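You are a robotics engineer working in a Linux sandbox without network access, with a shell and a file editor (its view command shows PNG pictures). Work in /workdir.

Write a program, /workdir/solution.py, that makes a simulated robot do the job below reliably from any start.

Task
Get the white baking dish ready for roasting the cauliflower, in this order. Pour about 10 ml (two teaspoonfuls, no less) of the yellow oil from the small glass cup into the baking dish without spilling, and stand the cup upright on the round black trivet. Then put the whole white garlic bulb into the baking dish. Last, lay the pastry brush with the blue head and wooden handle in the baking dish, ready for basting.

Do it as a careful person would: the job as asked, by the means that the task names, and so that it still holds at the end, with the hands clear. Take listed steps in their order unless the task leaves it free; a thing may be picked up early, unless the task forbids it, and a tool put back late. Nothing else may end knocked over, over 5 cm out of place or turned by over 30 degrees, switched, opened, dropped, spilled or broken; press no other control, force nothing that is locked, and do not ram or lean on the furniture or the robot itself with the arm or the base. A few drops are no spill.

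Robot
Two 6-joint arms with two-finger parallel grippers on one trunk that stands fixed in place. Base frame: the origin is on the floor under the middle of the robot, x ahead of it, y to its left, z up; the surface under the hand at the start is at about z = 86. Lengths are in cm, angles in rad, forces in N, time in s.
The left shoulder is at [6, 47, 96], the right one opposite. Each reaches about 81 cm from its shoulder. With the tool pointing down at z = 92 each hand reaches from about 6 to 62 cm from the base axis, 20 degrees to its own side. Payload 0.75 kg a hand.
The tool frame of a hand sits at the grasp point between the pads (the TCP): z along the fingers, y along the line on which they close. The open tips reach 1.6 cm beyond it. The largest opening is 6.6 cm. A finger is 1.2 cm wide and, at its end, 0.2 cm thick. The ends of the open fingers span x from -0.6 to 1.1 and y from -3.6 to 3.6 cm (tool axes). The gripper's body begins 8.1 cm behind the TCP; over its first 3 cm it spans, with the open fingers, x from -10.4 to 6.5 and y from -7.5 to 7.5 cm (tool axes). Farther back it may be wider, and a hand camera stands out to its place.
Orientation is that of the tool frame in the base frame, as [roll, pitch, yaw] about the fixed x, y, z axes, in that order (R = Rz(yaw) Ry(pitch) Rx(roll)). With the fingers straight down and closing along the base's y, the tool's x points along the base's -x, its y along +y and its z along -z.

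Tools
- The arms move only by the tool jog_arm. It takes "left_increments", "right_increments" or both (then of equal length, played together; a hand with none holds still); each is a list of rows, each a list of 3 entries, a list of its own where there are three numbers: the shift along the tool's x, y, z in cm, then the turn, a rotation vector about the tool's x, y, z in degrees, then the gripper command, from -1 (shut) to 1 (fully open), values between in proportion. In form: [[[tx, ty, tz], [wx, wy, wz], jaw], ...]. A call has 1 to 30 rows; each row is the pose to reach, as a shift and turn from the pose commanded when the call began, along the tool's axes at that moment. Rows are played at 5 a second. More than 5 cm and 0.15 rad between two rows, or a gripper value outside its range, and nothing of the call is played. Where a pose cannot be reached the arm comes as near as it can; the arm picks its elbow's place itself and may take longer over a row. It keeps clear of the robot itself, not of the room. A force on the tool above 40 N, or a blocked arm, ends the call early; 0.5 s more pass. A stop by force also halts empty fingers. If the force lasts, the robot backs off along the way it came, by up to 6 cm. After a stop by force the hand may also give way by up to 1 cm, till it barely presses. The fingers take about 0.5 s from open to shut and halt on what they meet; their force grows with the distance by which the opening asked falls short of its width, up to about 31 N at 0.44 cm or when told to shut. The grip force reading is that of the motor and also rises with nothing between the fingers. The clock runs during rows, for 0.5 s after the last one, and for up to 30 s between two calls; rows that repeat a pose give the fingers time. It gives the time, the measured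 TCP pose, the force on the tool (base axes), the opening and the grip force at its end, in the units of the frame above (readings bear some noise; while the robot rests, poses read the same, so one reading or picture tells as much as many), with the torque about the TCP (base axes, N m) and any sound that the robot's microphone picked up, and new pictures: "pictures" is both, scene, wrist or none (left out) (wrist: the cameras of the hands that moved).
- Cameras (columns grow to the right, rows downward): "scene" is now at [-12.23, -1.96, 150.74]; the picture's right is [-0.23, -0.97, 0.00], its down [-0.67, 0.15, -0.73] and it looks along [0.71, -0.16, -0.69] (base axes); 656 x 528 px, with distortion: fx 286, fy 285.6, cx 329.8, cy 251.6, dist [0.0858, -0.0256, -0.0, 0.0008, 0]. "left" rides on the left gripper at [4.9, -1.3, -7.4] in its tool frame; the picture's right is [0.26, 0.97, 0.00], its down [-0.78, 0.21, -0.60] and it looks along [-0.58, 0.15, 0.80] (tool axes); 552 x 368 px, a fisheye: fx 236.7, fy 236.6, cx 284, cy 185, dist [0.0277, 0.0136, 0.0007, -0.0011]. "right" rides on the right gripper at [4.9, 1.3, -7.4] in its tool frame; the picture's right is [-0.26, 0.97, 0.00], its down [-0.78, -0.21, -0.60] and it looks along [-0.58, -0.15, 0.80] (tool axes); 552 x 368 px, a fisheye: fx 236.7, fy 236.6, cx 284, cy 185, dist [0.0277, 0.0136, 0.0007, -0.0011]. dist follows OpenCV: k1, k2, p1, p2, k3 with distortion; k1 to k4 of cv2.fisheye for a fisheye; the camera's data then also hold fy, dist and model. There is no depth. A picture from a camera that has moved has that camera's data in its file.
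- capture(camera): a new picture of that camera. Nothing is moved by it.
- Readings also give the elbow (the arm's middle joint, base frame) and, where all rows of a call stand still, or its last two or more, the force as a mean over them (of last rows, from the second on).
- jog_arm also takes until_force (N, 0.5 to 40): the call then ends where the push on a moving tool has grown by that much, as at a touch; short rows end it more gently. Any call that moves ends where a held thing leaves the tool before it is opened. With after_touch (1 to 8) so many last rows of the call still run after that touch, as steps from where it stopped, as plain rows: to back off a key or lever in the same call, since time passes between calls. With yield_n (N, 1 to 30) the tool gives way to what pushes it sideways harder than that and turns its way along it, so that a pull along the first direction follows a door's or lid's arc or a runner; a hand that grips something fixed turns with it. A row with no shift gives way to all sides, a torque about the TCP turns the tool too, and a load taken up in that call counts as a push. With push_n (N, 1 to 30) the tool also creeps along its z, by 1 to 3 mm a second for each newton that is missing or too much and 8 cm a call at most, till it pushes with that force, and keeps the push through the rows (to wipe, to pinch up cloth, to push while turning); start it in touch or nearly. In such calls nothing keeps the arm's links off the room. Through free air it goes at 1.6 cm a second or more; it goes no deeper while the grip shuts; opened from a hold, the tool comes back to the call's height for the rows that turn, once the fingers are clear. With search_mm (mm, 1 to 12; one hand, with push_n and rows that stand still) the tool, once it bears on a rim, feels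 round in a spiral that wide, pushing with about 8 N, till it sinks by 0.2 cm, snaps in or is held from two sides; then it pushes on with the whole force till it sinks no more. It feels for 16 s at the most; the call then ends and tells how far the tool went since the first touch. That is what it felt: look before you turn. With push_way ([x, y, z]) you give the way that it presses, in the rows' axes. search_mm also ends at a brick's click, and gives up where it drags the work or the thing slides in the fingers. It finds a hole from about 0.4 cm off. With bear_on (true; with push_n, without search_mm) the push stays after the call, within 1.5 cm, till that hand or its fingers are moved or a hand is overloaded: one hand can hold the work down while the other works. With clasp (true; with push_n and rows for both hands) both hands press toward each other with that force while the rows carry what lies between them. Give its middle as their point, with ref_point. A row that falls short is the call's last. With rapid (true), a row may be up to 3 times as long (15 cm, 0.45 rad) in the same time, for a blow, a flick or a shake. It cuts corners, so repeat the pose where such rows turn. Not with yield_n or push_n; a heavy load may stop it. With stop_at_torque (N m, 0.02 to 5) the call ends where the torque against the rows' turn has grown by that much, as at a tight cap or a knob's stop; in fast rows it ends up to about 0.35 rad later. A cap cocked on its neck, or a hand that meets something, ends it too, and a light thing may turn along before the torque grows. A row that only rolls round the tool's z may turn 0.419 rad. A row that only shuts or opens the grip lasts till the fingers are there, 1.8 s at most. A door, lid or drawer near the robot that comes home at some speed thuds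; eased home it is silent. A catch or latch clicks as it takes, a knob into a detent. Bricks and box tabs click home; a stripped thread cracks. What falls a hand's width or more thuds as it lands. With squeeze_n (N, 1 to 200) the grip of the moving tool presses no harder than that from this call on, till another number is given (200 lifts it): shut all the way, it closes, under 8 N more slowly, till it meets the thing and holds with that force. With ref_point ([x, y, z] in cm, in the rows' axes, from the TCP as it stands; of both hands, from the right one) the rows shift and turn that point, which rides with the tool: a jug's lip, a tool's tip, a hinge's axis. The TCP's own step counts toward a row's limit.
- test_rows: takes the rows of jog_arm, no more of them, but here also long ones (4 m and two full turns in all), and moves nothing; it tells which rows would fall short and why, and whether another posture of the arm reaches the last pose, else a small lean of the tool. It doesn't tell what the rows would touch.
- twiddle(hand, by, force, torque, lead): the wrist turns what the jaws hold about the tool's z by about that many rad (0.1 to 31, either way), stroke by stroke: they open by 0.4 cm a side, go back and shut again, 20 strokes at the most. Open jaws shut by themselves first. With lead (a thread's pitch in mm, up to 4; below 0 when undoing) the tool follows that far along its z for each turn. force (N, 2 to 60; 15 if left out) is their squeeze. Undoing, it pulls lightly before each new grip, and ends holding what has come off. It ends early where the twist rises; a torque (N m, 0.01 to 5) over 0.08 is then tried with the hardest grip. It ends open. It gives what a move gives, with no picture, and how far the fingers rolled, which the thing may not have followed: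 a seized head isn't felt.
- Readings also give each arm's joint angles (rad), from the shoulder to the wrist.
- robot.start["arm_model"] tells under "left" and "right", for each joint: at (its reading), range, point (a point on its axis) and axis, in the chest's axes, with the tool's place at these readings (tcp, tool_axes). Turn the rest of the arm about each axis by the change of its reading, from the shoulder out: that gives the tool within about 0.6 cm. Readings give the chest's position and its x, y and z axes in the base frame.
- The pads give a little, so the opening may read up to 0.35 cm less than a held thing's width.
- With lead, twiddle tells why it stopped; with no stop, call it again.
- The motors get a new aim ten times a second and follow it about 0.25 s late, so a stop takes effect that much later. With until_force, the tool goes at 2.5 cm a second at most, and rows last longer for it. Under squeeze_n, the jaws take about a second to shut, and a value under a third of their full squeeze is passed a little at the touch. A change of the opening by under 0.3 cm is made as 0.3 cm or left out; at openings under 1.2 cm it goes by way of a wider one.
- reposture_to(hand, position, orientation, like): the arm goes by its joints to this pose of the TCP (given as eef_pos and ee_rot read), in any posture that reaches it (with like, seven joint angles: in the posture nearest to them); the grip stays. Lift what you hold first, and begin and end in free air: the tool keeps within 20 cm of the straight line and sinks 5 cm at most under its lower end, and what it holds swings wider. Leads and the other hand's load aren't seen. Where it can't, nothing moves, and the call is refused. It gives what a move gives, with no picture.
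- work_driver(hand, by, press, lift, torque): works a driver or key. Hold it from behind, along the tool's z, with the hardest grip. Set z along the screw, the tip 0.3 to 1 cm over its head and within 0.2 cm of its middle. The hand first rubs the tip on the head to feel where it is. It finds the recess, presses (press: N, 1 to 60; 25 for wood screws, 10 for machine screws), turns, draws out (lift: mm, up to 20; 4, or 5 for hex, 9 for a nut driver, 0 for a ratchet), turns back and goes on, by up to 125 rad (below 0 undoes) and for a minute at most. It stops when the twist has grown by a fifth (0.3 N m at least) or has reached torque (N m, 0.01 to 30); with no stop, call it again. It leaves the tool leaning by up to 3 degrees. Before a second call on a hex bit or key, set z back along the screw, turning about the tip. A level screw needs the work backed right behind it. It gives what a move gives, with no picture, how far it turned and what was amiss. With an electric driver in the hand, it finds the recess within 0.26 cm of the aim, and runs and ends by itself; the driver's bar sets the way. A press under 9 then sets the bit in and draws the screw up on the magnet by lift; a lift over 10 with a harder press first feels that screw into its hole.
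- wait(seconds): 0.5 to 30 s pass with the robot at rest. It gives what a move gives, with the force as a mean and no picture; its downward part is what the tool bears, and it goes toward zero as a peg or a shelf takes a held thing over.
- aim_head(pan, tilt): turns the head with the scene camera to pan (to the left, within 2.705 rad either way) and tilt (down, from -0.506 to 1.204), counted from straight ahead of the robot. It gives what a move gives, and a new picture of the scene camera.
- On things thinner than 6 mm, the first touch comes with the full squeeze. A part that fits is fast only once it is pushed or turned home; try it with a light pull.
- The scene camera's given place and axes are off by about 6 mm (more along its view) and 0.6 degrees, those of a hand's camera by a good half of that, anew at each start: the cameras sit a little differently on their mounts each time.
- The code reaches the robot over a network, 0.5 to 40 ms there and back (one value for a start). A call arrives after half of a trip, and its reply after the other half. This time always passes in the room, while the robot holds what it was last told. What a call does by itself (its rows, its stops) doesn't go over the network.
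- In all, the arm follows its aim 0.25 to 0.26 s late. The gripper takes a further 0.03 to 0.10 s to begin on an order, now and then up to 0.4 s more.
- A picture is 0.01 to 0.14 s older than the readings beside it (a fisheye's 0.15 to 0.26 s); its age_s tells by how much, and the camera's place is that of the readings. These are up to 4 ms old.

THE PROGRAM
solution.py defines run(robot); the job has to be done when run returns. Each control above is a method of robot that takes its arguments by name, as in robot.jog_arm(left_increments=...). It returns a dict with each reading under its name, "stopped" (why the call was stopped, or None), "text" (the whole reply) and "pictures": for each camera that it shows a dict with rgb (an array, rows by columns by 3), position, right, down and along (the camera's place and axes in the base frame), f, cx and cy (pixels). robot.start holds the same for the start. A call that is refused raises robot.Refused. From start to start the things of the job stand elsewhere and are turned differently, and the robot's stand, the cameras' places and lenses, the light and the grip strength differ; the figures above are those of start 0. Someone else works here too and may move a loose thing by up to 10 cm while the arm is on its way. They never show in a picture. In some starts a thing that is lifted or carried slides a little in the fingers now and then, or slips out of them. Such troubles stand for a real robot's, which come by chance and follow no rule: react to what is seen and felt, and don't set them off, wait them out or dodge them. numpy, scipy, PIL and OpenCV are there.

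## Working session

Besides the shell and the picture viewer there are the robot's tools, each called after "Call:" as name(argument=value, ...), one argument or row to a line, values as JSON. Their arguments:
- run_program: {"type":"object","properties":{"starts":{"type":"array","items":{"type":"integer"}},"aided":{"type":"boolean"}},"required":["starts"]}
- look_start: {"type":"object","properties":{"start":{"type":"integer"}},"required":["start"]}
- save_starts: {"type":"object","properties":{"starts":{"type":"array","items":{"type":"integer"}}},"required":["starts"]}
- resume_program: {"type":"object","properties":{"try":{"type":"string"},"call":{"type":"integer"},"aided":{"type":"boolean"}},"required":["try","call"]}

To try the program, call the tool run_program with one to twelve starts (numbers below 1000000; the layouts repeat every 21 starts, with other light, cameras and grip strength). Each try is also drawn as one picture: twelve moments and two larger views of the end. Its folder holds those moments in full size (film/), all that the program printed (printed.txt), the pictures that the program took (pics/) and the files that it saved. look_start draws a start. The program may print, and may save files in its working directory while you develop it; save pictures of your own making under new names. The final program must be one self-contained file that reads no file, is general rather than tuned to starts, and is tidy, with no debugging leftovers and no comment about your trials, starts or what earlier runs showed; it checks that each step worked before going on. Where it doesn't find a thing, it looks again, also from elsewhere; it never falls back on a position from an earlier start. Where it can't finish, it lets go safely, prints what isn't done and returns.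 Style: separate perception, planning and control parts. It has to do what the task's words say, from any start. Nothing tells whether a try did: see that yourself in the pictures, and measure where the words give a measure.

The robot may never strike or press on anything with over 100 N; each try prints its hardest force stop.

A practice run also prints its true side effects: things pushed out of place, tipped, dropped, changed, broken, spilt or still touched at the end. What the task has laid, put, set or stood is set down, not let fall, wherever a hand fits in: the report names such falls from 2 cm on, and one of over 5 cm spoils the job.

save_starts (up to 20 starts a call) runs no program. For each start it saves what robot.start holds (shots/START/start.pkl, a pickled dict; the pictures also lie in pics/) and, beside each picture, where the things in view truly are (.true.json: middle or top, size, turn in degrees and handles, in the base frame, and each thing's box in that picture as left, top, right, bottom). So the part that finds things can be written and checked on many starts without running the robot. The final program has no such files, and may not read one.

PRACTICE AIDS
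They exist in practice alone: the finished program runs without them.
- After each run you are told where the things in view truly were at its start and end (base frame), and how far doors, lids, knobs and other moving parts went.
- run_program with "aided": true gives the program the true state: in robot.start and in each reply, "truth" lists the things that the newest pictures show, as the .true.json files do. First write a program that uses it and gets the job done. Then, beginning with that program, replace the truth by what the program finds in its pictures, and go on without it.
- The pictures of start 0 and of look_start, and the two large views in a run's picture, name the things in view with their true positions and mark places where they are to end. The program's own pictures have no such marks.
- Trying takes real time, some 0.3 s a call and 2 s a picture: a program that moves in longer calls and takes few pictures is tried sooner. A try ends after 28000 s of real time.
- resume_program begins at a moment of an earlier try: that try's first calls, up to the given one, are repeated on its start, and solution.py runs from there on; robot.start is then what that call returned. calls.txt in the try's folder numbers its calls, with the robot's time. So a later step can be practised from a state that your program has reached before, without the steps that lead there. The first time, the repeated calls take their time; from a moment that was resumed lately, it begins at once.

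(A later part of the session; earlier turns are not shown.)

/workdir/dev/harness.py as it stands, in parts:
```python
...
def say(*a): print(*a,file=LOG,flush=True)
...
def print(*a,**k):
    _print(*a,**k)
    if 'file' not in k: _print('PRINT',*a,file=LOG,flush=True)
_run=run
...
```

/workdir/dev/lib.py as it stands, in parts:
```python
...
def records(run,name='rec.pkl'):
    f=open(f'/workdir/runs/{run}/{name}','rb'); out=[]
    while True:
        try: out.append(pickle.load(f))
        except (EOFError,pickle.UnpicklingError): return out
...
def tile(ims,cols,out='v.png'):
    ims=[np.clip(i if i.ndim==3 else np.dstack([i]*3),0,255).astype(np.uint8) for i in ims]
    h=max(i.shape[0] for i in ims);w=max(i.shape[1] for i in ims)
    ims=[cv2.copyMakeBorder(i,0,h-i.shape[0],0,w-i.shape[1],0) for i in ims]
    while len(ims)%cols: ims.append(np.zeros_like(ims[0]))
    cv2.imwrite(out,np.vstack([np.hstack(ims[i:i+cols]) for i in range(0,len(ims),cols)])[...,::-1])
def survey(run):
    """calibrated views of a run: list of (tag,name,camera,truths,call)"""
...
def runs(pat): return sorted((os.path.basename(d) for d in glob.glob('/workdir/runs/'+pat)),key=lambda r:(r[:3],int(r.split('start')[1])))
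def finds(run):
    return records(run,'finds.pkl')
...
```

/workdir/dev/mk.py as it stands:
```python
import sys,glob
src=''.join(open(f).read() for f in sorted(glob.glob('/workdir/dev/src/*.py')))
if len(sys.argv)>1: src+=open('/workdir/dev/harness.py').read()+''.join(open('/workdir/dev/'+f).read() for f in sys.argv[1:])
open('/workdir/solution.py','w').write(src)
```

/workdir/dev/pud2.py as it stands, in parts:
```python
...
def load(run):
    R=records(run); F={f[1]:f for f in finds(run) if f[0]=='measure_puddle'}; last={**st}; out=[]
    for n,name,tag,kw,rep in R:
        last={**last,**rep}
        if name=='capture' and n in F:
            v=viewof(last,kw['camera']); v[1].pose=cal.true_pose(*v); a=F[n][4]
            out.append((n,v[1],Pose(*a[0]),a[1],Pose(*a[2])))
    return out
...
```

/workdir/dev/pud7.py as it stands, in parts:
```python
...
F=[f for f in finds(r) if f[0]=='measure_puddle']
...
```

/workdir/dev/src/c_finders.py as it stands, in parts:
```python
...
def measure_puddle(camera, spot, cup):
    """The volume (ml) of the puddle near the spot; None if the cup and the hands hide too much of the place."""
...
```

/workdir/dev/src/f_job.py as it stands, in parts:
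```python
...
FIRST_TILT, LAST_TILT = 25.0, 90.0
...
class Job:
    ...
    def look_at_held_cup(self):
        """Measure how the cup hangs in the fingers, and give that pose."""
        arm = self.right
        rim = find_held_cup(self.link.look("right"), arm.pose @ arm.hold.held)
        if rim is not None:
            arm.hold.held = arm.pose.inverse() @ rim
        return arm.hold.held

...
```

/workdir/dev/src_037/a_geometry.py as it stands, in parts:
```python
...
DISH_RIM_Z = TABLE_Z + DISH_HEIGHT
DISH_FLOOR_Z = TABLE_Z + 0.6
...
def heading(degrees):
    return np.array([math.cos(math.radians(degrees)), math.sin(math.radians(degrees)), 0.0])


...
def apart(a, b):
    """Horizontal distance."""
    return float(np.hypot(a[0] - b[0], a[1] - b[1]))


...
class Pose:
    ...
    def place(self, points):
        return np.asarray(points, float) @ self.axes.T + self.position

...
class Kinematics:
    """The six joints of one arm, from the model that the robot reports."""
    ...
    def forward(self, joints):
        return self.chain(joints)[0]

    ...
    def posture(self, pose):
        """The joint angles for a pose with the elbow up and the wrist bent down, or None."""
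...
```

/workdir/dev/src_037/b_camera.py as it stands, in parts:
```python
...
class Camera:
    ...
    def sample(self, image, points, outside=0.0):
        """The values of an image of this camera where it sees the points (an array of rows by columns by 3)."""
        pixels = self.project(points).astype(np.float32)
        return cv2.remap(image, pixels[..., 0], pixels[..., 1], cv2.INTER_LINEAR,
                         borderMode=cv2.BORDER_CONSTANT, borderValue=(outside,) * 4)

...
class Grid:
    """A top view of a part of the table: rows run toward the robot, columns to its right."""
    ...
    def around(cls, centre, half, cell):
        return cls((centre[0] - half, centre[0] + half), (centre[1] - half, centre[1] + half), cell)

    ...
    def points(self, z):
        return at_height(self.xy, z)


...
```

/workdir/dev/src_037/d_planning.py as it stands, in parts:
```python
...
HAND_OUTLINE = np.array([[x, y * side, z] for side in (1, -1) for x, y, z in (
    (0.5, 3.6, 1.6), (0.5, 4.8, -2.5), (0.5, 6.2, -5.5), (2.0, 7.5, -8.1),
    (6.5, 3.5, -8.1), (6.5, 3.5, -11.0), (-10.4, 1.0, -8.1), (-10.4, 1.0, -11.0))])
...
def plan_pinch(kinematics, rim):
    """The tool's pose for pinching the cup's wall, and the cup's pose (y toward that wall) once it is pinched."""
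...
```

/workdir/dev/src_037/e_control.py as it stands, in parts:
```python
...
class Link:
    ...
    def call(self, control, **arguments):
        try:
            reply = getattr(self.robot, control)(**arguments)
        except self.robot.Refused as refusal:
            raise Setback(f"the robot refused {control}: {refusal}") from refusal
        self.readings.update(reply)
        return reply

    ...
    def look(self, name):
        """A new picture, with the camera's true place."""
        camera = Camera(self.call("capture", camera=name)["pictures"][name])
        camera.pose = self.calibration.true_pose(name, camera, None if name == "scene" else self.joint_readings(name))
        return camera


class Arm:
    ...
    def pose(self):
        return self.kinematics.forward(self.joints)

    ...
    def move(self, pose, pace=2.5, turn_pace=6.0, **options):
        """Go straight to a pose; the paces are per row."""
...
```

```bash
cd /workdir/dev; sed -n '/^cal/,$p' ../runs/039_start2009/log.txt | cut -c1-200 | head -40; cat > t1.py <<'E'
from lib import *
R=records('039_start2009')
for n,name,tag,kw,rep in R[36:52]:
    if name!='capture': print(n,name,rep.get('right_contact_force'),rep.get('right_eef_pos'),rep.get('right_joint angles'),rep.get('right_gripper_width'))
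K=Kinematics(R[0][4],'right'); print(K.limits)
E
python t1.py; grep measure_puddle ../runs/039_start2005/log.txt | cut -c1-40 | tail -24 | paste - - -
```

```text
cal {'right': 918, 'left': 1984, 'scene': 436} 29 [-0.44  0.24 -0.3   2.1  -2.08  0.66] [-0.03  0.56 -0.79 -1.62  0.41  6.59]
    find_dish s [43.81 -5.81 86.  ] yaw 93 tilt 0.0 q0.27 0.3s | true None 
    find_trivet s [ 57.   -42.75  87.8 ] q0.00 0.1s | true None 
#38 t72.9 r [ 69.  -30.4  99. ] err [-0.1 -0.1  0. ] [-0. -0.  0.] q [ 0.9 -0.   1.  -0. ] w 3.81 
    find_cup w [ 80.02 -28.13  90.17] yaw 0 tilt 0.0 q0.53 0.1s | true None 
#40 t75.9 r [ 75.7 -27.   94.5] err [-0.1  0.5 -0.1] [0. 0. 0.] q [ 0.8  0.2  0.5 -0.5] w 3.81 
    find_cup w [ 80.02 -28.13  90.2 ] yaw 0 tilt 0.0 q0.71 0.1s | true None 
#42 t77.9 r [ 77.  -26.5  91.9] err [-0.1  0.4  0. ] [0. 0. 0.] q [ 0.7  0.2  0.6 -0.5] w 3.81 
#43 t79.3 r [ 77.  -26.5  91.9] err [ 0.3 -0.1  0.6] [-0. -1.  0.] q [ 0.7  0.2  0.5 -0.5] w 3.81 
#44 t80.6 r [ 77.  -26.5  91.9] err [0.  0.  0.5] [ 1. -0. -0.] q [ 0.7  0.2  0.6 -0.5] w 3.81 
    find_cup w [ 79.95 -28.1   90.16] yaw 0 tilt 0.0 q0.69 0.1s | true None 
#46 t83.0 r [ 77.9 -26.   89.7] err [-0.2  0.2 -0. ] [-0.  1.  0.] q [ 0.6  0.2  0.6 -0.5] w 3.81 
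STOPPED 47 stopped in row 4 (right hand): the force on the tool passed its limit at 40 N (the readings are from after the stop); the commanded pose is now the measured one
#47 t84.4 r [ 77.9 -26.   89.7] err [-0.  0.  0.] [-0.  0.  0.] q [ 0.6  0.2  0.6 -0.5] w 3.81 stopped in row 4 (right hand): the force on the tool passed its limit at 40 N (the readings are from afte
#48 t85.8 r [ 77.9 -26.   89.7] err [ 0.2 -0.   1.1] [ 0. -1. -0.] q [ 0.6  0.2  0.6 -0.5] w 3.81 
STOPPED 49 stopped in row 4 (right hand): the force on the tool passed its limit at 40 N (the readings are from after the stop); the commanded pose is now the measured one
    take 1.93 0.1
PRINT Setback: the right hand missed its grip.
PRINT Setback: the right arm cannot reach [ 78. -26.  99.].
PRINT Setback: the right arm cannot reach [ 78. -26.  99.].
PRINT Setback: the right arm cannot reach [ 78. -26.  99.].
PRINT Setback: the right arm cannot reach [ 78. -26.  99.].
PRINT Setback: the right arm cannot reach [ 78. -26.  99.].
PRINT Setback: the right arm cannot reach [ 78. -26.  99.].
PRINT Setback: the right arm cannot reach [ 78. -26.  99.].
PRINT Setback: the right arm cannot reach [ 78. -26.  99.].
PRINT Setback: the right arm cannot reach [ 78. -26.  99.].
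PRINT Not done: pour the oil into the dish; stand the cup on the trivet; put the garlic into the dish; lay the brush in the dish.
38 jog_arm [-24.7, -7.2, -4.1] [68.26, -30.78, 98.72] [0.265, 0.681, 0.0, 0.892, -0.04, 0.997, -0.016] 3.81
40 jog_arm [-27.2, -6.8, 0.5] [75.08, -26.28, 93.79] [0.264, 0.892, 0.0, 0.799, 0.182, 0.586, -0.503] 3.81
42 jog_arm [-29.4, -6.5, 1.4] [76.32, -26.0, 91.3] [0.264, 0.988, 0.0, 0.698, 0.182, 0.59, -0.503] 3.81
43 jog_arm [2.5, 2.3, -7.4] [76.62, -26.3, 91.93] [0.258, 0.983, 0.0, 0.696, 0.18, 0.579, -0.511] 3.81
44 jog_arm [23.8, 5.4, -4.4] [76.39, -26.28, 91.81] [0.258, 0.981, 0.0, 0.698, 0.187, 0.593, -0.499] 3.81
46 jog_arm [-26.5, -7.8, 2.2] [77.14, -25.68, 89.12] [0.267, 1.082, 0.0, 0.581, 0.159, 0.625, -0.485] 3.81
47 jog_arm [9.5, 1.9, 0.5] [77.3, -25.85, 89.15] [0.262, 1.079, 0.0, 0.592, 0.176, 0.606, -0.504] 3.81
48 jog_arm [16.4, 4.4, -6.9] [77.47, -25.89, 90.18] [0.262, 1.068, 0.0, 0.586, 0.168, 0.604, -0.489] 3.81
49 jog_arm [-12.5, -3.3, -2.2] [77.47, -25.9, 90.61] [0.262, 1.059, 0.0, 0.593, 0.164, 0.599, -0.489] 1.93
50 jog_arm [9.6, 2.2, 1.2] [77.48, -25.79, 90.6] [0.262, 1.058, 0.0, 0.6, 0.176, 0.59, -0.499] 3.81
[[-3.05  3.05]
 [-1.82  1.22]
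 [ 0.03  3.11]
 [-3.05  3.05]
 [-1.83  2.2 ]
 [-3.05  3.05]]
    measure_puddle w 0.00 q0.00 0.2s | t	    measure_puddle s 0.00 q0.01 0.2s | t	    measure_puddle w 0.00 q0.03 0.2s | t
    measure_puddle w 0.00 q0.00 0.2s | t	    measure_puddle s 0.00 q0.01 0.3s | t	    measure_puddle w 0.00 q0.02 0.2s | t
    measure_puddle w 3.46 q0.72 0.2s | t	    measure_puddle s 0.00 q0.02 0.3s | t	    measure_puddle w 0.22 q0.38 0.2s | t
    measure_puddle w 6.09 q0.63 0.3s | t	    measure_puddle s 0.00 q0.02 0.4s | t	    measure_puddle w 0.36 q0.29 0.2s | t
    measure_puddle w 8.71 q0.62 0.2s | t	    measure_puddle s 0.00 q0.15 0.3s | t	    measure_puddle w 8.89 q0.49 0.2s | t
    measure_puddle w 10.59 q0.62 0.3s | 	    measure_puddle s 11.48 q0.25 0.4s | 	    measure_puddle w 10.59 q0.51 0.3s | 
    measure_puddle w 13.67 q0.63 0.3s | 	    measure_puddle s 14.00 q0.34 0.3s | 	    measure_puddle w 12.06 q0.47 0.2s | 
    measure_puddle w 13.92 q0.75 0.2s | 	    measure_puddle s 13.62 q0.38 0.5s | 	    measure_puddle w None q0.00 0.0s | t
```

```bash
cd /workdir/dev; cat > t5.py <<'E'
from lib import *
import re
rows=[]
for r in runs('03[06-9]_*'):
    K=None
    M=records(r,'moves.pkl')
    f=open(f'/workdir/runs/{r}/rec.pkl','rb'); st=pickle.load(f)[4]; K={h:Kinematics(st,h) for h in('right','left')}
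    last={}
    for h,b,a,g,lag,sense,jaw in M:
        k=K[h]; pb,pa,pg=(k.forward(x).position for x in(b,a,g))
        if np.linalg.norm(pb-pg)<1.3 and h in last and np.linalg.norm(k.forward(last[h][0]).position-pg)<0.15:
            rows.append((g[2],*(pb-pg),*(pa-pg),sense[1]!=last[h][1][1],sense[2]!=last[h][1][2],jaw))
        last[h]=(g,sense.copy())
A=np.array(rows,float); print(len(A))
for lo,hi in((0,.7),(.7,.85),(.85,1.1),(1.1,3)):
  for fl in (0,1):
    B=A[(A[:,0]>=lo)&(A[:,0]<hi)&(A[:,7]==fl)]
    if len(B): print(lo,hi,'flip',fl,len(B),'before rms',np.sqrt((B[:,1:4]**2).mean(0)),'after rms',np.sqrt((B[:,4:7]**2).mean(0)),'mean',B[:,1:4].mean(0),B[:,4:7].mean(0),'max z',np.abs(B[:,6]).max().round(2))
# error at the cup's pinch, first move
for r in runs('03[06-9]_*'):
    L=open(f'/workdir/runs/{r}/log.txt').read().split('\n'); i=next(i for i,l in enumerate(L) if 'take' in l); j=i-1
    while not L[j].strip().startswith('find'): j-=1
    out=[re.search(r'err (\[.*?\]).*q \[ ?([\d.]+)',l).groups() for l in L[j+1:i] if l.startswith('#')]
    if float(out[0][1])<0.85: print(r,out[0][1],[o[0] for o in out],L[i].strip())
E
python t5.py
```

```text
302
0 0.7 flip 0 9 before rms [0.23 0.21 0.35] after rms [0.13 0.13 0.51] mean [-0.11  0.17 -0.01] [0.04 0.07 0.32] max z 1.12
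0 0.7 flip 1 4 before rms [0.15 0.3  0.42] after rms [0.15 0.11 0.39] mean [-0.01  0.21  0.23] [0.09 0.   0.32] max z 0.63
0.7 0.85 flip 0 11 before rms [0.14 0.24 0.35] after rms [0.15 0.14 0.19] mean [0.04 0.19 0.26] [-0.02  0.11 -0.01] max z 0.37
0.7 0.85 flip 1 4 before rms [0.17 0.22 0.28] after rms [0.11 0.13 0.62] mean [0.1  0.15 0.15] [0.08 0.   0.53] max z 0.94
0.85 1.1 flip 0 36 before rms [0.15 0.18 0.31] after rms [0.1  0.09 0.16] mean [-0.01  0.05  0.08] [0.03 0.03 0.03] max z 0.44
0.85 1.1 flip 1 9 before rms [0.15 0.21 0.52] after rms [0.17 0.11 0.45] mean [ 0.1   0.11 -0.32] [0.11 0.03 0.01] max z 0.99
1.1 3 flip 0 168 before rms [0.2  0.29 0.26] after rms [0.12 0.17 0.18] mean [-0.12 -0.09 -0.1 ] [-0.05 -0.05 -0.08] max z 0.69
1.1 3 flip 1 61 before rms [0.17 0.27 0.35] after rms [0.14 0.16 0.27] mean [-0.05 -0.09 -0.16] [-0.05 -0.09 -0.06] max z 0.74
030_start63 0.7 ['[ 0.2 -0.3  0.1]', '[0.1 0.  0.1]'] take 0.55 30.4
030_start64 0.8 ['[ 0.1 -0.1  0.1]'] take 0.48 33.1
030_start67 0.8 ['[ 0.   0.2 -0.1]'] take 0.55 32.9
030_start69 0.7 ['[0.1 0.3 0.4]', '[0.1 0.2 0.2]'] take 0.59 25.7
030_start70 0.8 ['[0.2 0.2 0.5]', '[0.1 0.1 0.1]'] take 0.42 33.1
030_start72 0.7 ['[ 0.1 -0.1 -0. ]'] take 0.61 33.3
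036_start75 0.8 ['[ 0.  -0.2 -0. ]'] take 0.46 22.0
036_start76 0.8 ['[ 0.1 -0.2  0.1]'] take 0.54 28.7
036_start77 0.6 ['[ 0.  0. -0.]'] take 0.54 33.1
036_start78 0.8 ['[-0.1  0.1 -0.1]'] take 0.4 32.6
036_start81 0.5 ['[-0.1 -0.  -0.2]'] take 0.58 32.7
036_start84 0.8 ['[ 0.1 -0.3  0. ]'] take 0.72 1.8
036_start85 0.8 ['[ 0.  -0.1  0. ]'] take 0.51 23.0
037_start1001 0.6 ['[-0.2  0.2  0.4]', '[-0.2  0.3  0.2]'] take 0.55 28.9
037_start1005 0.6 ['[-0.   0.1  0.1]'] take 0.73 3.3
037_start1007 0.8 ['[-0.1  0.1 -0.2]'] take 0.42 33.3
037_start1008 0.8 ['[-0.  -0.1 -0. ]'] take 0.55 32.5
037_start1010 0.8 ['[0.1 0.2 0.2]'] take 0.51 27.4
038_start1005 0.5 ['[-0.  -0.1  0.2]'] take 0.57 32.9
038_start1014 0.7 ['[-0.2 -0.1 -0.1]'] take 0.6 27.0
038_start1015 0.8 ['[0.3 0.1 0.4]', '[-0.   0.1  0. ]'] take 0.4 32.9
038_start1017 0.7 ['[ 0.1  0.  -0. ]'] take 0.56 33.4
038_start1019 0.8 ['[ 0.2 -0.2  0. ]'] take 0.46 32.2
038_start1020 0.8 ['[-0.1 -0.1 -0.2]'] take 0.46 28.0
038_start1022 0.6 ['[-0.2  0.2  0. ]'] take 0.58 31.1
038_start1026 0.5 ['[ 0.1 -0.1  0. ]'] take 0.55 33.4
039_start2001 0.7 ['[ 0.2 -0.1  0.2]', '[ 0.1 -0.2  0.9]'] take 0.42 33.2
039_start2004 0.7 ['[ 0.  -0.1 -0. ]'] take 0.58 33.3
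039_start2007 0.8 ['[ 0.1 -0.1  0.2]'] take 0.43 32.1
039_start2008 0.8 ['[ 0.1 -0.1  0.1]'] take 0.53 32.7
039_start2009 0.6 ['[-0.2  0.2 -0. ]', '[-0.  0.  0.]', '[ 0.2 -0.   1.1]'] take 1.93 0.1
039_start2012 0.8 ['[-0.  -0.1  0. ]'] take 0.35 32.2
```

```bash
cd /workdir/dev; cat > t6.py <<'E'
from lib import *
from multiprocessing import Pool
def one(r):
    R=[x for x in records(r) if x[1]=='jog_arm']; out=[]; F=[]
    for p,x in zip(R,R[1:]):
        rep=x[4]
        if 'take_cup' in x[2]: F.append(np.linalg.norm(rep['right_contact_force']))
        if 'squeeze_n' in x[3]:
            h='left' if 'brush' in x[2] else 'right'
            out.append((r,x[2].split('/')[-1],np.linalg.norm(np.array(rep[h+'_eef_pos'])-p[4][h+'_eef_pos']),rep[h+'_joint angles'][3],np.linalg.norm(rep[h+'_contact_force']),max(F),rep[h+'_grip_force']))
    return out
if __name__=='__main__':
    with Pool(2) as p: A=sum(p.map(one,runs('03[06-9]_*')),[])
    for k in('take_cup','put_garlic','lay_brush'):
        B=[a for a in A if a[1]==k]; print(k,len(B),'drift',np.percentile([a[2] for a in B],[50,90,100]),'force',np.percentile([a[4] for a in B],[50,90,100]),'grip',np.sort([a[6] for a in B])[:6])
    for a in sorted((a for a in A if a[1]=='take_cup'),key=lambda a:a[3])[:16]: print(a[0],np.array(a[2:]))
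E
python t6.py; cat > t7.py <<'E'
from lib import *
st=pickle.load(open('/workdir/runs/039_start2009/rec.pkl','rb'))[4]; k=Kinematics(st,'right')
for d in (66,70,72,74,75,76,77,78,79):
    rim=k.shoulder*[1,1,0]+d*heading(15)+[0,0,90.3]
    try:
        tool,cup=plan_pinch(k,rim); q=k.posture(tool)
        print(d,'lean %.0f'%math.degrees(math.acos(-tool.axes[2,2])),'q',q,'short %.1f'%apart(cup.position,rim),'body z %.1f'%(tool.place(HAND_OUTLINE[HAND_OUTLINE[:,2]<-8])[:,2].min()-86))
    except Setback as e: print(d,e)
E
python t7.py
```

```text
take_cup 60 drift [0.18 0.28 0.43] force [14.95 27.86 34.62] grip [ 0.1  1.8  3.3 19.4 20.8 20.9]
put_garlic 59 drift [0.12 0.17 0.27] force [ 6.87 10.32 11.98] grip [15.7 15.9 16.2 16.6 17.3 17.6]
lay_brush 62 drift [0.13 0.23 0.52] force [ 7.21 13.47 15.69] grip [20.  20.7 20.8 21.  21.4 21.5]
038_start1026 [ 0.22  0.48 31.61 32.8  33.4 ]
038_start1005 [ 0.09  0.51 15.69 32.37 32.9 ]
036_start81 [ 0.1   0.52 32.46 32.46 32.7 ]
038_start1022 [ 0.06  0.55 14.48 33.93 31.1 ]
037_start1005 [ 0.13  0.56 11.56 32.46  3.3 ]
036_start77 [ 0.01  0.57 11.17 36.6  33.1 ]
037_start1001 [ 0.07  0.58 34.62 34.62 28.9 ]
039_start2009 [ 0.43  0.59 13.11 30.14  0.1 ]
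030_start72 [ 0.04  0.64 33.87 35.74 33.3 ]
039_start2004 [ 0.06  0.65 19.71 29.13 33.3 ]
038_start1017 [ 0.1   0.65 25.3  33.33 33.4 ]
030_start63 [ 0.13  0.73  6.26 25.22 30.4 ]
030_start69 [ 0.2   0.73 27.82 33.45 25.7 ]
038_start1014 [ 0.1   0.73 11.54 33.8  27.  ]
039_start2001 [ 0.08  0.74 33.56 34.24 33.2 ]
036_start84 [ 0.09  0.78  4.55 28.31  1.8 ]
66 lean 26 q [ 0.31  0.83  0.87  0.01  0.99 -0.43] short 0.0 body z 7.9
70 lean 39 q [ 0.27  0.88  0.87  0.19  0.73 -0.59] short 0.0 body z 5.5
72 lean 45 q [ 0.27  0.9   0.86  0.2   0.61 -0.53] short 0.6 body z 4.5
74 lean 51 q [ 0.26  0.97  0.79  0.32  0.53 -0.64] short 0.6 body z 3.4
75 lean 51 q [ 0.26  1.03  0.66  0.29  0.59 -0.6 ] short 0.6 body z 3.4
76 lean 53 q [ 0.27  1.05  0.64  0.22  0.54 -0.49] short 1.3 body z 3.1
77 lean 55 q [ 0.26  1.12  0.53  0.24  0.56 -0.51] short 1.4 body z 2.7
78 lean 59 q [ 0.25  1.19  0.43  0.31  0.53 -0.57] short 1.4 body z 2.0
79 the cup is out of reach
```

```bash
cd /workdir/dev; cat a33.py; python a33.py '03[7-9]_*' | cut -c1-230
```

```text
from lib import *
for r in runs(sys.argv[1]):
    F=[f for f in finds(r) if f[0]=='measure_puddle']; R=records(r); T={};TT={}
    for n,name,tag,kw,rep in R:
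        T={**T,**{t['name']:t for t in rep.get('truth',[])}}; TT[n]=(T.get('glass oil cup',{}).get('tilt'),rep.get('time_s'))
    print(r)
    rows=[]
    for k in range(0,len(F),3):
        cup=F[k][4][1]; tilt=math.degrees(math.acos(cup[1][2,2]))
        rows.append(f"{tilt:4.1f}({TT[F[k+2][1]][0]}):"+'/'.join('-' if f[5] is None else f'{f[5]:.1f}' for f in F[k:k+3]))
    print('  '+' | '.join(x for x in rows[5:]))
# geometric rest
g=np.arange(-4,4,0.04); X,Y,Z=np.meshgrid(g,g,np.arange(0.02,4.4,0.04),indexing='ij')
for wall,base in ((0.2,0.3),(0.25,0.5),(0.3,0.6)):
    rin=np.interp(Z,*CUP_PROFILE.T)-wall; ins=(np.hypot(X,Y)<rin)&(Z>base); x,z=X[ins],Z[ins]
    print(wall,base,[(t,round(((z-4.4)*math.cos(math.radians(t))-(x-4+wall)*math.sin(math.radians(t))<0).sum()*0.04**3,1)) for t in (0,37,40,43,46,49,52,55,58,61,64)])
037_start1001
  42.6(None):0.0/0.0/0.0 | 46.1(None):0.0/0.0/0.1 | 48.5(None):0.2/0.0/1.9 | 51.7(None):0.2/0.2/5.6 | 55.1(None):9.2/10.1/9.8 | 56.1(None):11.5/11.6/11.9 |  0.4(None):11.6/11.0/10.5
037_start1002
  43.0(None):0.0/0.0/0.0 | 46.1(None):0.0/0.0/0.0 | 48.8(None):0.2/0.0/0.0 | 52.1(None):4.2/0.0/3.7 | 55.0(None):7.6/0.0/7.3 | 56.9(None):10.1/11.2/9.5 | 57.5(None):11.8/13.3/10.2 |  0.5(None):10.7/10.7/-
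037_start1003
  42.8(None):0.0/0.0/0.0 | 46.0(None):0.2/0.0/0.0 | 49.0(None):0.3/0.2/5.2 | 51.9(None):8.6/7.7/7.9 | 53.6(None):11.5/10.4/12.1 |  0.2(None):0.0/-/- |  0.1(None):10.0/0.0/-
037_start1004
  42.8(None):0.0/0.0/0.0 | 45.8(None):0.7/0.0/0.0 | 49.2(None):7.5/0.1/7.5 | 50.8(None):2.5/0.7/8.7 | 52.4(None):11.8/11.8/11.8 |  0.4(None):1.2/11.8/3.5
037_start1005
  43.1(None):0.1/0.0/- | 45.9(None):3.3/0.0/- | 49.2(None):7.7/1.4/- | 50.6(None):10.2/11.8/- | 51.8(None):10.4/11.6/- | 52.6(None):10.5/1.7/- |  0.2(None):9.4/9.3/3.4
037_start1006
  43.2(None):0.0/0.0/0.0 | 46.1(None):0.0/0.0/0.0 | 48.8(None):0.3/0.0/0.0 | 51.7(None):5.8/0.0/6.3 | 54.9(None):9.6/0.0/9.7 | 55.6(None):10.7/2.1/10.4 | 56.6(None):10.9/3.2/10.9 |  0.1(None):9.4/9.6/0.0
037_start1007
  42.9(None):0.2/0.0/0.0 | 46.0(None):2.0/0.0/0.2 | 49.0(None):7.8/7.3/8.4 | 50.8(None):9.2/9.1/9.3 | 51.6(None):11.7/10.8/13.2 |  0.1(None):12.8/5.0/-
037_start1008
  43.0(None):0.0/0.0/0.0 | 46.1(None):0.3/0.0/0.0 | 49.1(None):4.0/2.7/0.0 | 52.0(None):6.5/6.4/0.2 | 54.3(None):9.4/8.8/8.4 | 55.4(None):12.1/11.8/12.2 |  0.1(None):12.2/12.2/0.3
037_start1009
  42.9(None):0.0/0.0/0.0 | 45.9(None):0.0/0.0/0.0 | 49.2(None):3.0/0.0/0.0 | 51.6(None):7.3/0.0/0.4 | 53.9(None):11.3/15.5/0.7 |  0.1(None):12.4/12.3/10.8
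037_start1010
  43.1(None):0.0/0.0/0.0 | 45.9(None):0.0/0.0/0.0 | 48.9(None):2.1/0.0/1.8 | 51.8(None):5.0/0.0/6.3 | 54.7(None):6.4/0.4/8.6 | 57.3(None):10.5/9.9/11.2 | 57.9(None):10.1/13.2/13.5 |  0.2(None):0.2/12.2/12.5
037_start1011
  42.7(None):0.0/0.0/0.0 | 46.0(None):0.8/0.0/0.2 | 48.8(None):2.4/0.0/1.7 | 52.0(None):9.3/0.0/10.4 | 53.3(None):10.8/9.7/11.2 | 53.7(None):8.8/9.7/11.2 |  0.2(None):1.7/8.0/7.0
037_start1012
  43.1(None):0.0/0.0/0.0 | 46.0(None):0.9/0.0/0.0 | 48.7(None):3.0/0.0/2.1 | 52.0(None):8.0/0.6/8.4 | 53.6(None):9.9/11.5/10.1 | 54.6(None):10.2/11.8/10.8 | 55.5(None):11.4/14.3/12.3 |  0.4(None):10.3/9.2/4.7
038_start1005
  42.8(None):0.5/0.0/0.0 | 45.9(None):3.8/0.0/0.0 | 49.1(None):9.1/0.0/9.8 | 50.0(None):10.7/11.9/10.9 | 50.9(None):10.1/0.0/10.9 |  0.3(None):8.4/8.9/1.0
038_start1013
  42.9(None):0.0/0.0/0.0 | 45.8(None):1.9/0.0/0.0 | 49.0(None):5.1/0.0/5.7 | 52.1(None):9.4/8.4/8.9 | 52.7(None):11.1/12.5/11.2 |  0.2(None):4.9/4.9/0.4 |  0.2(None):4.8/4.7/0.1 | 55.9(None):4.6/0.0/2.8 | 58.8(None):12.4/12.7/13.0
038_start1014
  42.9(None):0.0/0.0/0.0 | 46.2(None):0.9/0.0/0.0 | 48.7(None):4.3/0.0/0.0 | 52.2(None):8.6/0.4/5.6 | 53.4(None):10.4/11.6/5.9 | 54.3(None):12.7/13.2/7.2 |  0.4(None):13.6/13.5/4.6
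038_start1015
  42.9(None):0.0/0.0/0.0 | 45.8(None):1.3/0.0/0.0 | 48.8(None):3.3/0.0/0.2 | 52.2(None):6.9/0.0/5.6 | 54.1(None):11.6/3.8/12.5 |  0.2(None):12.6/12.5/3.8
038_start1016
  43.1(None):0.0/0.0/- | 46.0(None):0.3/0.0/- | 48.8(None):0.7/0.0/- | 52.0(None):6.4/0.3/- | 54.6(None):10.4/10.9/- | 55.3(None):12.5/12.6/- |  0.3(None):13.1/13.4/-
038_start1017
  43.0(None):0.0/0.0/- | 46.2(None):0.4/0.0/0.0 | 49.1(None):2.8/0.0/0.0 | 51.8(None):5.3/0.2/- | 55.1(None):9.1/10.0/- | 56.2(None):11.5/11.7/- |  0.1(None):11.8/12.0/4.4
038_start1018
  42.8(None):0.0/0.0/0.0 | 45.8(None):0.6/0.0/0.0 | 48.7(None):3.9/0.0/3.9 | 51.8(None):7.2/0.4/8.0 | 54.0(None):12.3/13.5/11.2 |  0.5(None):13.6/13.3/-
038_start1019
  42.7(None):0.6/0.0/0.0 | 46.2(None):4.5/0.5/3.0 | 48.4(None):8.6/9.2/9.1 | 50.4(None):10.3/11.8/10.6 | 51.3(None):11.3/12.2/11.6 |  0.4(None):10.0/0.0/9.0
038_start1020
  42.9(None):0.0/0.0/0.0 | 46.1(None):0.0/0.0/0.0 | 48.9(None):0.0/0.0/0.0 | 51.8(None):3.7/0.0/3.5 | 54.9(None):7.2/0.5/7.6 | 56.9(None):10.0/9.7/10.6 | 57.8(None):12.3/13.8/12.7 |  0.2(None):4.3/2.7/12.1
038_start1021
  43.0(None):0.0/0.0/0.0 | 46.1(None):2.6/0.0/1.8 | 48.6(None):6.6/0.0/5.8 | 51.7(None):10.8/10.3/10.6 | 52.2(None):12.0/10.8/12.4 |  0.2(None):1.8/10.8/10.9
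038_start1022
  43.0(None):0.0/0.0/0.0 | 46.1(None):0.0/0.0/0.2 | 49.0(None):6.4/0.0/7.3 | 51.7(None):9.0/6.8/9.3 | 52.2(None):10.7/9.2/11.0 | 53.4(None):12.7/13.0/13.5 |  0.1(None):13.1/12.7/12.7
038_start1026
  43.0(None):0.0/0.0/0.0 | 45.6(None):0.3/0.0/0.0 | 49.2(None):3.5/0.0/0.0 | 52.0(None):7.2/0.2/0.1 | 53.7(None):8.7/8.8/0.2 | 55.2(None):11.0/11.2/0.5 |  0.2(None):11.4/10.8/11.0
039_start2001
  42.7(None):0.0/0.0/0.0 | 45.7(None):0.0/0.0/0.0 | 49.4(None):0.9/0.0/0.0 | 51.9(None):0.3/0.0/0.0 | 55.1(None):7.2/0.2/0.2 | 56.6(None):7.9/0.4/0.2 | 58.3(None):10.7/10.3/11.4 | 59.6(None):11.7/10.6/11.4 |  0.2(None):8.8/9.0/2.8
039_start2002
  43.1(None):0.0/0.0/0.0 | 45.9(None):0.0/0.0/0.0 | 49.0(None):1.6/0.0/0.0 | 51.9(None):4.5/0.0/0.2 | 55.3(None):8.8/1.5/0.9 | 56.0(None):11.0/9.2/- |  0.2(None):9.9/9.7/-
039_start2003
  43.1(None):0.3/0.0/0.0 | 46.2(None):2.9/0.2/0.0 | 48.7(None):8.0/5.0/- | 50.6(None):10.3/11.4/- | 51.3(None):12.9/13.5/- |  0.3(None):13.6/13.9/4.8
039_start2004
  43.0(None):0.6/0.0/- | 45.9(None):2.9/0.0/- | 48.6(None):7.7/8.4/0.2 | 51.2(None):10.2/10.1/- | 51.5(None):12.3/12.5/- |  0.2(None):13.1/13.6/4.7
039_start2005
  42.9(None):0.0/0.0/0.0 | 46.2(None):3.5/0.0/0.2 | 48.8(None):6.1/0.0/0.4 | 51.3(None):8.7/0.0/8.9 | 52.6(None):10.6/11.5/10.6 | 53.7(None):13.7/14.0/12.1 |  0.2(None):13.9/13.6/-
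039_start2006
  43.3(None):0.0/0.0/0.0 | 45.9(None):0.4/0.0/0.0 | 48.9(None):4.1/0.5/3.5 | 51.8(None):7.9/8.3/7.6 | 53.9(None):10.4/11.4/10.7 | 54.5(None):11.4/11.9/11.4 |  0.2(None):10.5/2.1/10.5
039_start2007
  43.0(None):0.0/0.0/0.0 | 45.8(None):0.2/0.0/2.2 | 48.8(None):6.3/0.2/6.3 | 51.4(None):11.5/12.7/11.7 |  0.2(None):11.9/8.1/8.9
039_start2008
  42.5(None):0.0/0.0/0.0 | 46.1(None):1.6/0.0/0.6 | 49.3(None):4.6/0.0/4.1 | 51.6(None):7.0/0.0/8.0 | 54.5(None):12.2/11.2/11.6 |  0.2(None):12.4/12.1/12.1
039_start2009
  
039_start2010
  43.0(None):0.0/0.0/0.0 | 46.1(None):1.5/0.0/0.0 | 49.0(None):5.7/0.0/4.9 | 51.7(None):11.2/13.8/11.7 |  0.1(None):13.5/13.0/-
039_start2011
  42.7(None):0.0/0.0/0.0 | 46.2(None):1.0/0.0/0.2 | 48.8(None):3.2/0.0/4.1 | 52.1(None):9.2/9.5/9.5 | 53.0(None):10.7/10.8/11.0 | 53.9(None):10.4/12.1/11.1 |  0.3(None):0.0/0.0/0.0 |  0.3(None):0.0/0.0/0.0 | 56.8(None):11.5/13.2/1
039_start2012
  43.0(None):0.2/0.0/0.0 | 46.0(None):0.5/0.0/0.0 | 48.8(None):7.2/0.5/7.6 | 51.1(None):10.5/11.0/11.2 | 51.8(None):5.0/12.6/12.8 |  0.2(None):0.8/10.3/3.7
0.2 0.3 [(0, np.float64(137.2)), (37, np.float64(38.1)), (40, np.float64(32.0)), (43, np.float64(26.6)), (46, np.float64(22.0)), (49, np.float64(17.8)), (52, np.float64(14.2)), (55, np.float64(11.1)), (58, np.float64(8.4)), (61, n
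0.25 0.5 [(0, np.float64(130.0)), (37, np.float64(34.9)), (40, np.float64(29.3)), (43, np.float64(24.4)), (46, np.float64(20.1)), (49, np.float64(16.4)), (52, np.float64(13.1)), (55, np.float64(10.3)), (58, np.float64(7.8)), (61, 
0.3 0.6 [(0, np.float64(124.8)), (37, np.float64(33.3)), (40, np.float64(27.9)), (43, np.float64(23.3)), (46, np.float64(19.2)), (49, np.float64(15.7)), (52, np.float64(12.6)), (55, np.float64(9.9)), (58, np.float64(7.5)), (61, np
```

```bash
cd /workdir/dev; cat pud7.py; cat > t8.py <<'E'
from lib import *
ims=[]
for run in sys.argv[1:]:
    S={v[4]:v for v in survey(run)}; F=[f for f in finds(run) if f[0]=='measure_puddle']
    spot=F[0][4][0]; g=Grid.around(spot,8,0.1)
    L=[f for f in F[::3]][-7:]
    row=[]
    for f in L:
        c=S[f[1]][2]; im=np.ascontiguousarray(c.sample(c.rgb,g.points(DISH_FLOOR_Z+0.1)).clip(0,255).astype(np.uint8))
        tilt=math.degrees(math.acos(f[4][1][1][2,2])); cv2.putText(im,f'{tilt:.0f}:{f[5] or 0:.1f}',(3,14),0,0.5,(255,0,0),1); row.append(im)
    n=max(n for n,v in S.items() if v[1]=='scene' and 'put_garlic/locate_dish' in v[0]); c=S[n][2]
    row.append(c.sample(c.rgb,g.points(DISH_FLOOR_Z+0.1)))
    ims+=row
tile(ims,8)
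E
python t8.py 038_start1013 039_start2011 039_start2012 038_start1020 038_start1021 037_start1011
```

```text
from lib import *
r=sys.argv[1]; S={n:(c,cam) for tag,c,cam,T,n in survey(r)}
F=[f for f in finds(r) if f[0]=='measure_puddle']
a,b=int(sys.argv[2]),int(sys.argv[3]); ims=[]
steps=[F[k:k+3] for k in range(0,len(F),3)][a:b or None]
for j in range(3):
  for st in steps:
    f=st[j]; c,cam=S[f[1]]; spot=f[4][0]; g=Grid.around(spot,9,0.07)
    im=cam.sample(cam.rgb,g.points(DISH_FLOOR_Z+0.09)).clip(0,255).astype(np.uint8).copy()
    ims.append(label(im,f"{c} {f[5] or 0:.1f}"))
tile(ims,len(steps))
```

View /workdir/dev/v.png

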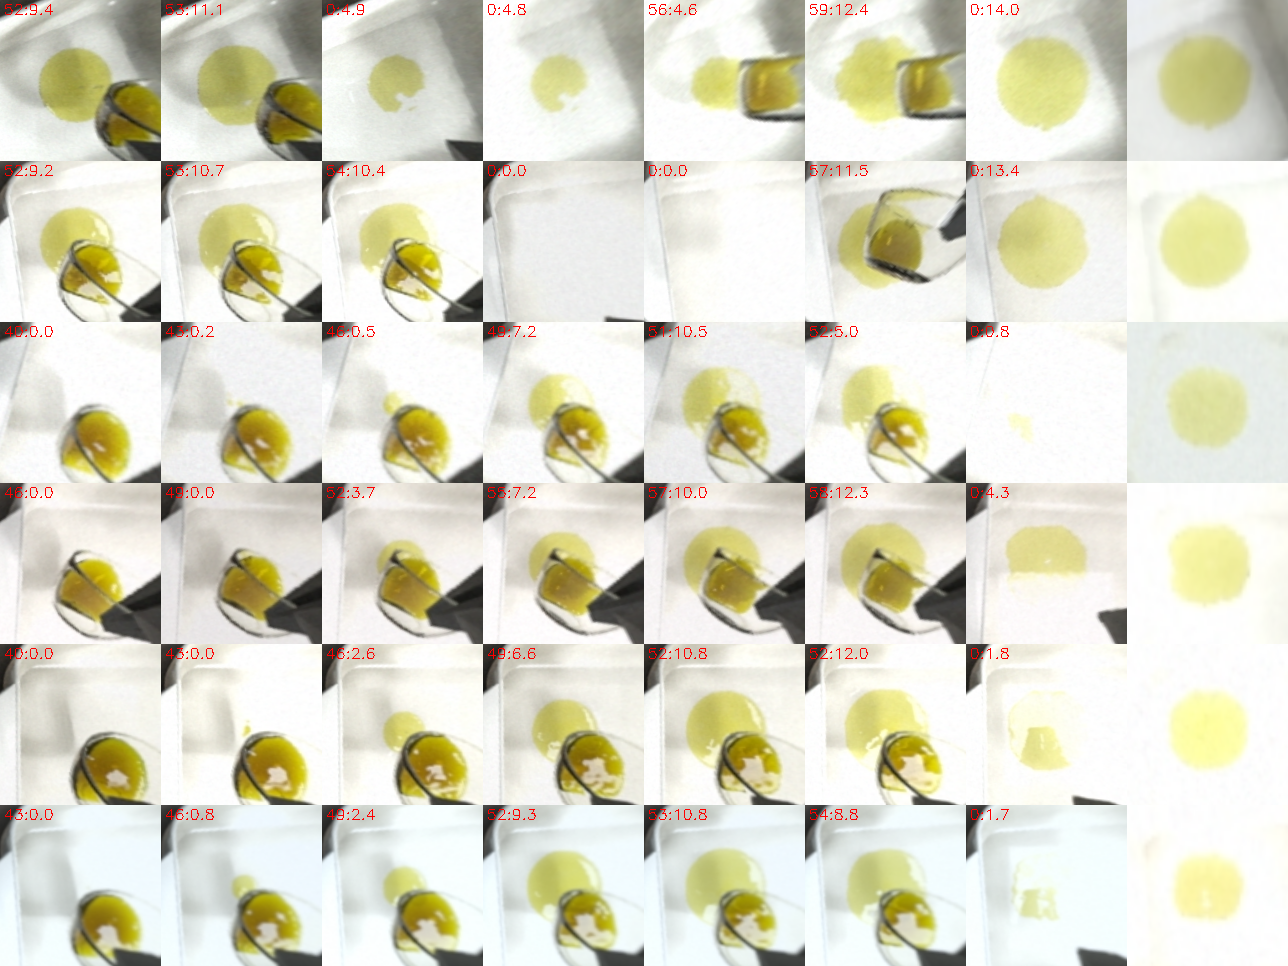

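```bash
cd /workdir/dev; cat > x_flow.py <<'E'

class Finished(Exception): pass
def tip_cup(self,pour):
    arm, held = self.right, self.look_at_held_cup()
    arm.move(pour.tool(held, FIRST_TILT - 8, DISH_RIM_Z + 0.8), turn_pace=4.0)
    arm.move(pour.tool(held, FIRST_TILT), pace=1.0)
    arm.move(pour.tool(held, 40), turn_pace=2.0)
    tilt=40; out=[]; v=0
    def meas():
        cup=arm.pose@held; v=measure_puddle(self.link.look('left'),pour.spot,cup) or 0
        out.append(f"{self.link.readings['time_s']:.1f} {math.degrees(math.acos(cup.axes[2,2])):.1f} {v:.1f}"); return v
    while v<10.5 and tilt<66:
        tilt+=1.5 if v<0.5 else 0.6
        arm.move(pour.tool(held,tilt),turn_pace=2.0,hold=2); v=max(v,meas())
    out.append('HOLD')
    for k in range(6):
        self.link.call('wait',seconds=1.0); meas()
    say('FLOW',' | '.join(out))
    arm.move(pour.tool(held, FIRST_TILT), turn_pace=4.0)
    raise Finished
Job.tip_cup=tip_cup
def experiment(robot):
    try: _run(robot)
    except Finished: pass
E
python mk.py x_flow.py
```

```text
(no output)
```

Call:
run_program(
  starts=[2003,2005,2011,1013],
  aided=true,
)

```text
start 2003: the program ran to its end; ended at 141 s after 98 calls; force stops 0; side effects: oil cup is still touched; picture: runs/040_start2003/film.png
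truly, at the start (base frame, cm): glass oil cup middle [72.7, -23.3, 88.2], turned -14.0 degrees; baking dish middle [34.9, -8.9, 88.7], turned 174.0 degrees; trivet middle [41.8, -47.2, 86.9], turned -14.0 degrees; garlic bulb middle [33.6, -28.2, 88.6], turned 72.0 degrees; pastry brush middle [43.1, 18.0, 86.6], turned 161.0 degrees; hot plate dial middle [59.4, 50.5, 89.2], turned to -0.0 degrees (shut 0.0, open -240.0); seasoning dish middle [58.2, -26.8, 87.2], turned -91.0 degrees; steel pot middle [73.5, 53.5, 99.9], turned -90.0 degrees; pepper dish middle [58.8, -14.8, 87.2], turned -90.0 degrees; hot plate middle [73.4, 53.5, 89.7], turned -90.0 degrees; salt dish middle [59.0, -4.0, 87.2], turned -91.0 degrees
truly, at the end (base frame, cm): glass oil cup middle [35.2, -14.9, 92.1], turned 27.0 degrees; baking dish middle [34.9, -8.9, 88.7], turned 174.0 degrees; trivet middle [41.8, -47.2, 86.9], turned -14.0 degrees; garlic bulb middle [33.6, -28.2, 88.6], turned 72.0 degrees; pastry brush middle [43.1, 18.0, 86.6], turned 161.0 degrees; pepper dish middle [58.8, -14.8, 87.2], turned -90.0 degrees; salt dish middle [59.0, -4.0, 87.2], turned -91.0 degrees; seasoning dish middle [58.2, -26.8, 87.2], turned -91.0 degrees
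truly, parts that move: hot plate dial turns from 0 (shut) to -240 (open) degrees: -0 at the start, -0 to -0 on the way, -0 at the end

start 2005: the program ran to its end; ended at 143 s after 98 calls; force stops 0; side effects: oil cup is still touched; picture: runs/040_start2005/film.png
truly, at the start (base frame, cm): glass oil cup middle [68.8, -24.1, 88.2], turned 179.0 degrees; baking dish middle [34.5, 4.5, 88.7], turned -2.0 degrees; trivet middle [42.1, -39.1, 86.9], turned 171.0 degrees; garlic bulb middle [30.7, -15.1, 88.6], turned -101.0 degrees; pastry brush middle [40.2, 30.0, 86.6], turned 159.0 degrees; salt dish middle [59.0, 1.0, 87.2], turned -91.0 degrees; teaspoon middle [57.5, -58.0, 86.7], turned -86.0 degrees; pepper dish middle [58.8, -9.8, 87.2], turned -90.0 degrees
truly, at the end (base frame, cm): glass oil cup middle [34.4, 2.3, 91.3], turned -146.0 degrees; baking dish middle [34.5, 4.5, 88.7], turned -2.0 degrees; trivet middle [42.1, -39.1, 86.9], turned 171.0 degrees; garlic bulb middle [30.7, -15.1, 88.6], turned -101.0 degrees; pastry brush middle [40.2, 30.0, 86.6], turned 159.0 degrees; salt dish middle [59.0, 1.0, 87.2], turned -91.0 degrees; pepper dish middle [58.8, -9.8, 87.2], turned -90.0 degrees; seasoning dish middle [58.2, -21.9, 87.2], turned -91.0 degrees; cauliflower middle [77.6, 20.4, 91.2], turned -90.0 degrees; parmesan bowl middle [79.0, 5.6, 88.2], turned -90.0 degrees; butter bowl middle [78.0, -6.9, 88.1], turned -90.0 degrees; hot plate dial middle [59.4, 55.5, 89.2], turned to -0.0 degrees (shut 0.0, open -240.0)
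truly, parts that move: hot plate dial turns from 0 (shut) to -240 (open) degrees: -0 at the start, -0 to -0 on the way, -0 at the end

start 2011: the program ran to its end; ended at 146 s after 99 calls; force stops 0; side effects: oil cup is still touched; picture: runs/040_start2011/film.png
truly, at the start (base frame, cm): glass oil cup middle [69.1, -18.2, 88.2], turned -83.0 degrees; baking dish middle [37.0, 3.0, 88.7], turned -83.0 degrees; trivet middle [31.5, -34.7, 86.9], turned -12.0 degrees; garlic bulb middle [32.3, -18.6, 88.6], turned -110.0 degrees; pastry brush middle [35.1, 34.5, 86.6], turned 74.0 degrees; seasoning dish middle [58.2, -16.9, 87.2], turned -91.0 degrees; pepper dish middle [58.8, -4.8, 87.2], turned -90.0 degrees; salt dish middle [59.0, 6.0, 87.2], turned -91.0 degrees
truly, at the end (base frame, cm): glass oil cup middle [35.9, 10.2, 91.1], turned -72.0 degrees; baking dish middle [37.0, 3.0, 88.7], turned -83.0 degrees; trivet middle [31.5, -34.7, 86.9], turned -12.0 degrees; garlic bulb middle [32.3, -18.6, 88.6], turned -110.0 degrees; pastry brush middle [35.1, 34.5, 86.6], turned 74.0 degrees; salt dish middle [59.0, 6.0, 87.2], turned -91.0 degrees; pepper dish middle [58.8, -4.8, 87.2], turned -90.0 degrees; seasoning dish middle [58.2, -16.9, 87.2], turned -91.0 degrees; cauliflower middle [77.6, 25.4, 91.2], turned -90.0 degrees; parmesan bowl middle [79.0, 10.6, 88.2], turned -90.0 degrees
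truly, parts that move: hot plate dial turns from 0 (shut) to -240 (open) degrees: -0 at the start, -0 to -0 on the way, -0 at the end

start 1013: the program ran to its end; ended at 149 s after 105 calls; force stops 0; side effects: oil cup is still touched; picture: runs/040_start1013/film.png
truly, at the start (base frame, cm): glass oil cup middle [74.3, -26.7, 88.2], turned -59.0 degrees; baking dish middle [37.1, -2.6, 88.7], turned 113.0 degrees; trivet middle [52.2, -40.7, 86.9], turned 179.0 degrees; garlic bulb middle [38.7, -27.6, 88.6], turned 3.0 degrees; pastry brush middle [43.2, 28.6, 86.6], turned 128.0 degrees; hot plate dial middle [59.4, 50.5, 89.2], turned to -0.0 degrees (shut 0.0, open -240.0)
truly, at the end (base frame, cm): glass oil cup middle [37.2, -6.6, 91.2], turned 1.0 degrees; baking dish middle [37.1, -2.6, 88.7], turned 113.0 degrees; trivet middle [52.2, -40.7, 86.9], turned 179.0 degrees; garlic bulb middle [38.7, -27.6, 88.6], turned 3.0 degrees; pastry brush middle [43.2, 28.6, 86.6], turned 128.0 degrees; salt dish middle [59.0, -4.0, 87.2], turned -91.0 degrees; pepper dish middle [58.8, -14.8, 87.2], turned -90.0 degrees; seasoning dish middle [58.2, -26.9, 87.2], turned -91.0 degrees; cauliflower middle [77.6, 15.4, 91.2], turned -90.0 degrees; parmesan bowl middle [79.0, 0.6, 88.2], turned -90.0 degrees; butter bowl middle [78.0, -11.9, 88.1], turned -90.0 degrees; butter pat middle [78.2, -13.5, 87.6]; butter pat middle [80.4, -11.1, 88.2]
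truly, parts that move: hot plate dial turns from 0 (shut) to -240 (open) degrees: -0 at the start, -0 to -0 on the way, -0 at the end
```

```bash
cd /workdir/runs; grep -h FLOW 040_*/log.txt
```

```text
FLOW 109.6 41.5 0.0 | 111.2 43.2 0.0 | 112.8 44.3 0.1 | 114.4 46.0 0.0 | 115.9 47.2 1.3 | 117.5 48.1 2.0 | 119.1 48.6 2.9 | 120.7 49.6 4.5 | 122.3 50.0 6.2 | 123.8 50.4 6.9 | 125.4 51.0 7.9 | 127.0 51.7 8.5 | 128.7 52.2 9.3 | 130.3 52.8 9.0 | 131.9 53.4 9.6 | 133.4 54.3 10.1 | 135.0 54.8 11.5 | HOLD | 136.8 54.9 12.8 | 138.6 54.9 13.3 | 140.3 54.8 13.0 | 142.0 54.8 13.1 | 143.9 54.7 13.3 | 145.6 54.7 13.3
FLOW 108.9 41.1 0.0 | 110.5 43.0 0.4 | 112.0 44.7 0.5 | 113.6 45.9 2.2 | 115.2 46.4 4.1 | 116.7 47.1 5.2 | 118.3 48.0 6.2 | 119.9 48.5 6.8 | 121.4 49.0 7.8 | 123.0 49.3 8.4 | 124.5 50.3 8.9 | 126.1 50.8 10.1 | 127.7 51.2 11.4 | HOLD | 129.4 51.2 12.4 | 131.1 51.1 13.1 | 132.9 51.1 13.3 | 134.6 51.1 13.3 | 136.4 51.2 13.4 | 138.1 51.6 13.2
FLOW 108.6 41.3 0.0 | 110.2 43.0 0.0 | 111.8 44.5 0.3 | 113.3 45.9 1.4 | 114.9 46.3 3.2 | 116.4 47.2 4.4 | 117.9 47.5 5.4 | 119.5 48.4 6.4 | 121.0 49.0 7.4 | 122.6 49.7 8.0 | 124.2 50.1 9.2 | 125.7 51.0 10.0 | 127.3 51.3 10.1 | 128.9 51.8 10.8 | HOLD | 130.6 51.9 10.8 | 132.4 51.9 10.8 | 134.2 51.9 10.8 | 136.0 51.9 10.8 | 137.7 52.0 10.8 | 139.5 52.0 10.8
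FLOW 110.2 41.3 0.0 | 111.8 43.1 0.0 | 113.3 44.4 0.0 | 114.9 46.2 0.3 | 116.4 47.4 4.4 | 118.0 47.9 6.9 | 119.5 48.9 7.1 | 121.1 49.1 8.6 | 122.7 50.0 9.2 | 124.3 50.4 10.4 | 125.8 51.2 10.2 | 127.4 51.6 6.2 | 128.9 52.5 9.4 | 130.5 53.1 10.1 | 132.1 53.4 11.3 | HOLD | 133.8 53.3 13.0 | 135.7 53.3 14.3 | 137.5 53.3 13.4 | 139.3 53.5 13.8 | 141.0 53.5 13.3 | 142.9 53.6 13.3
```

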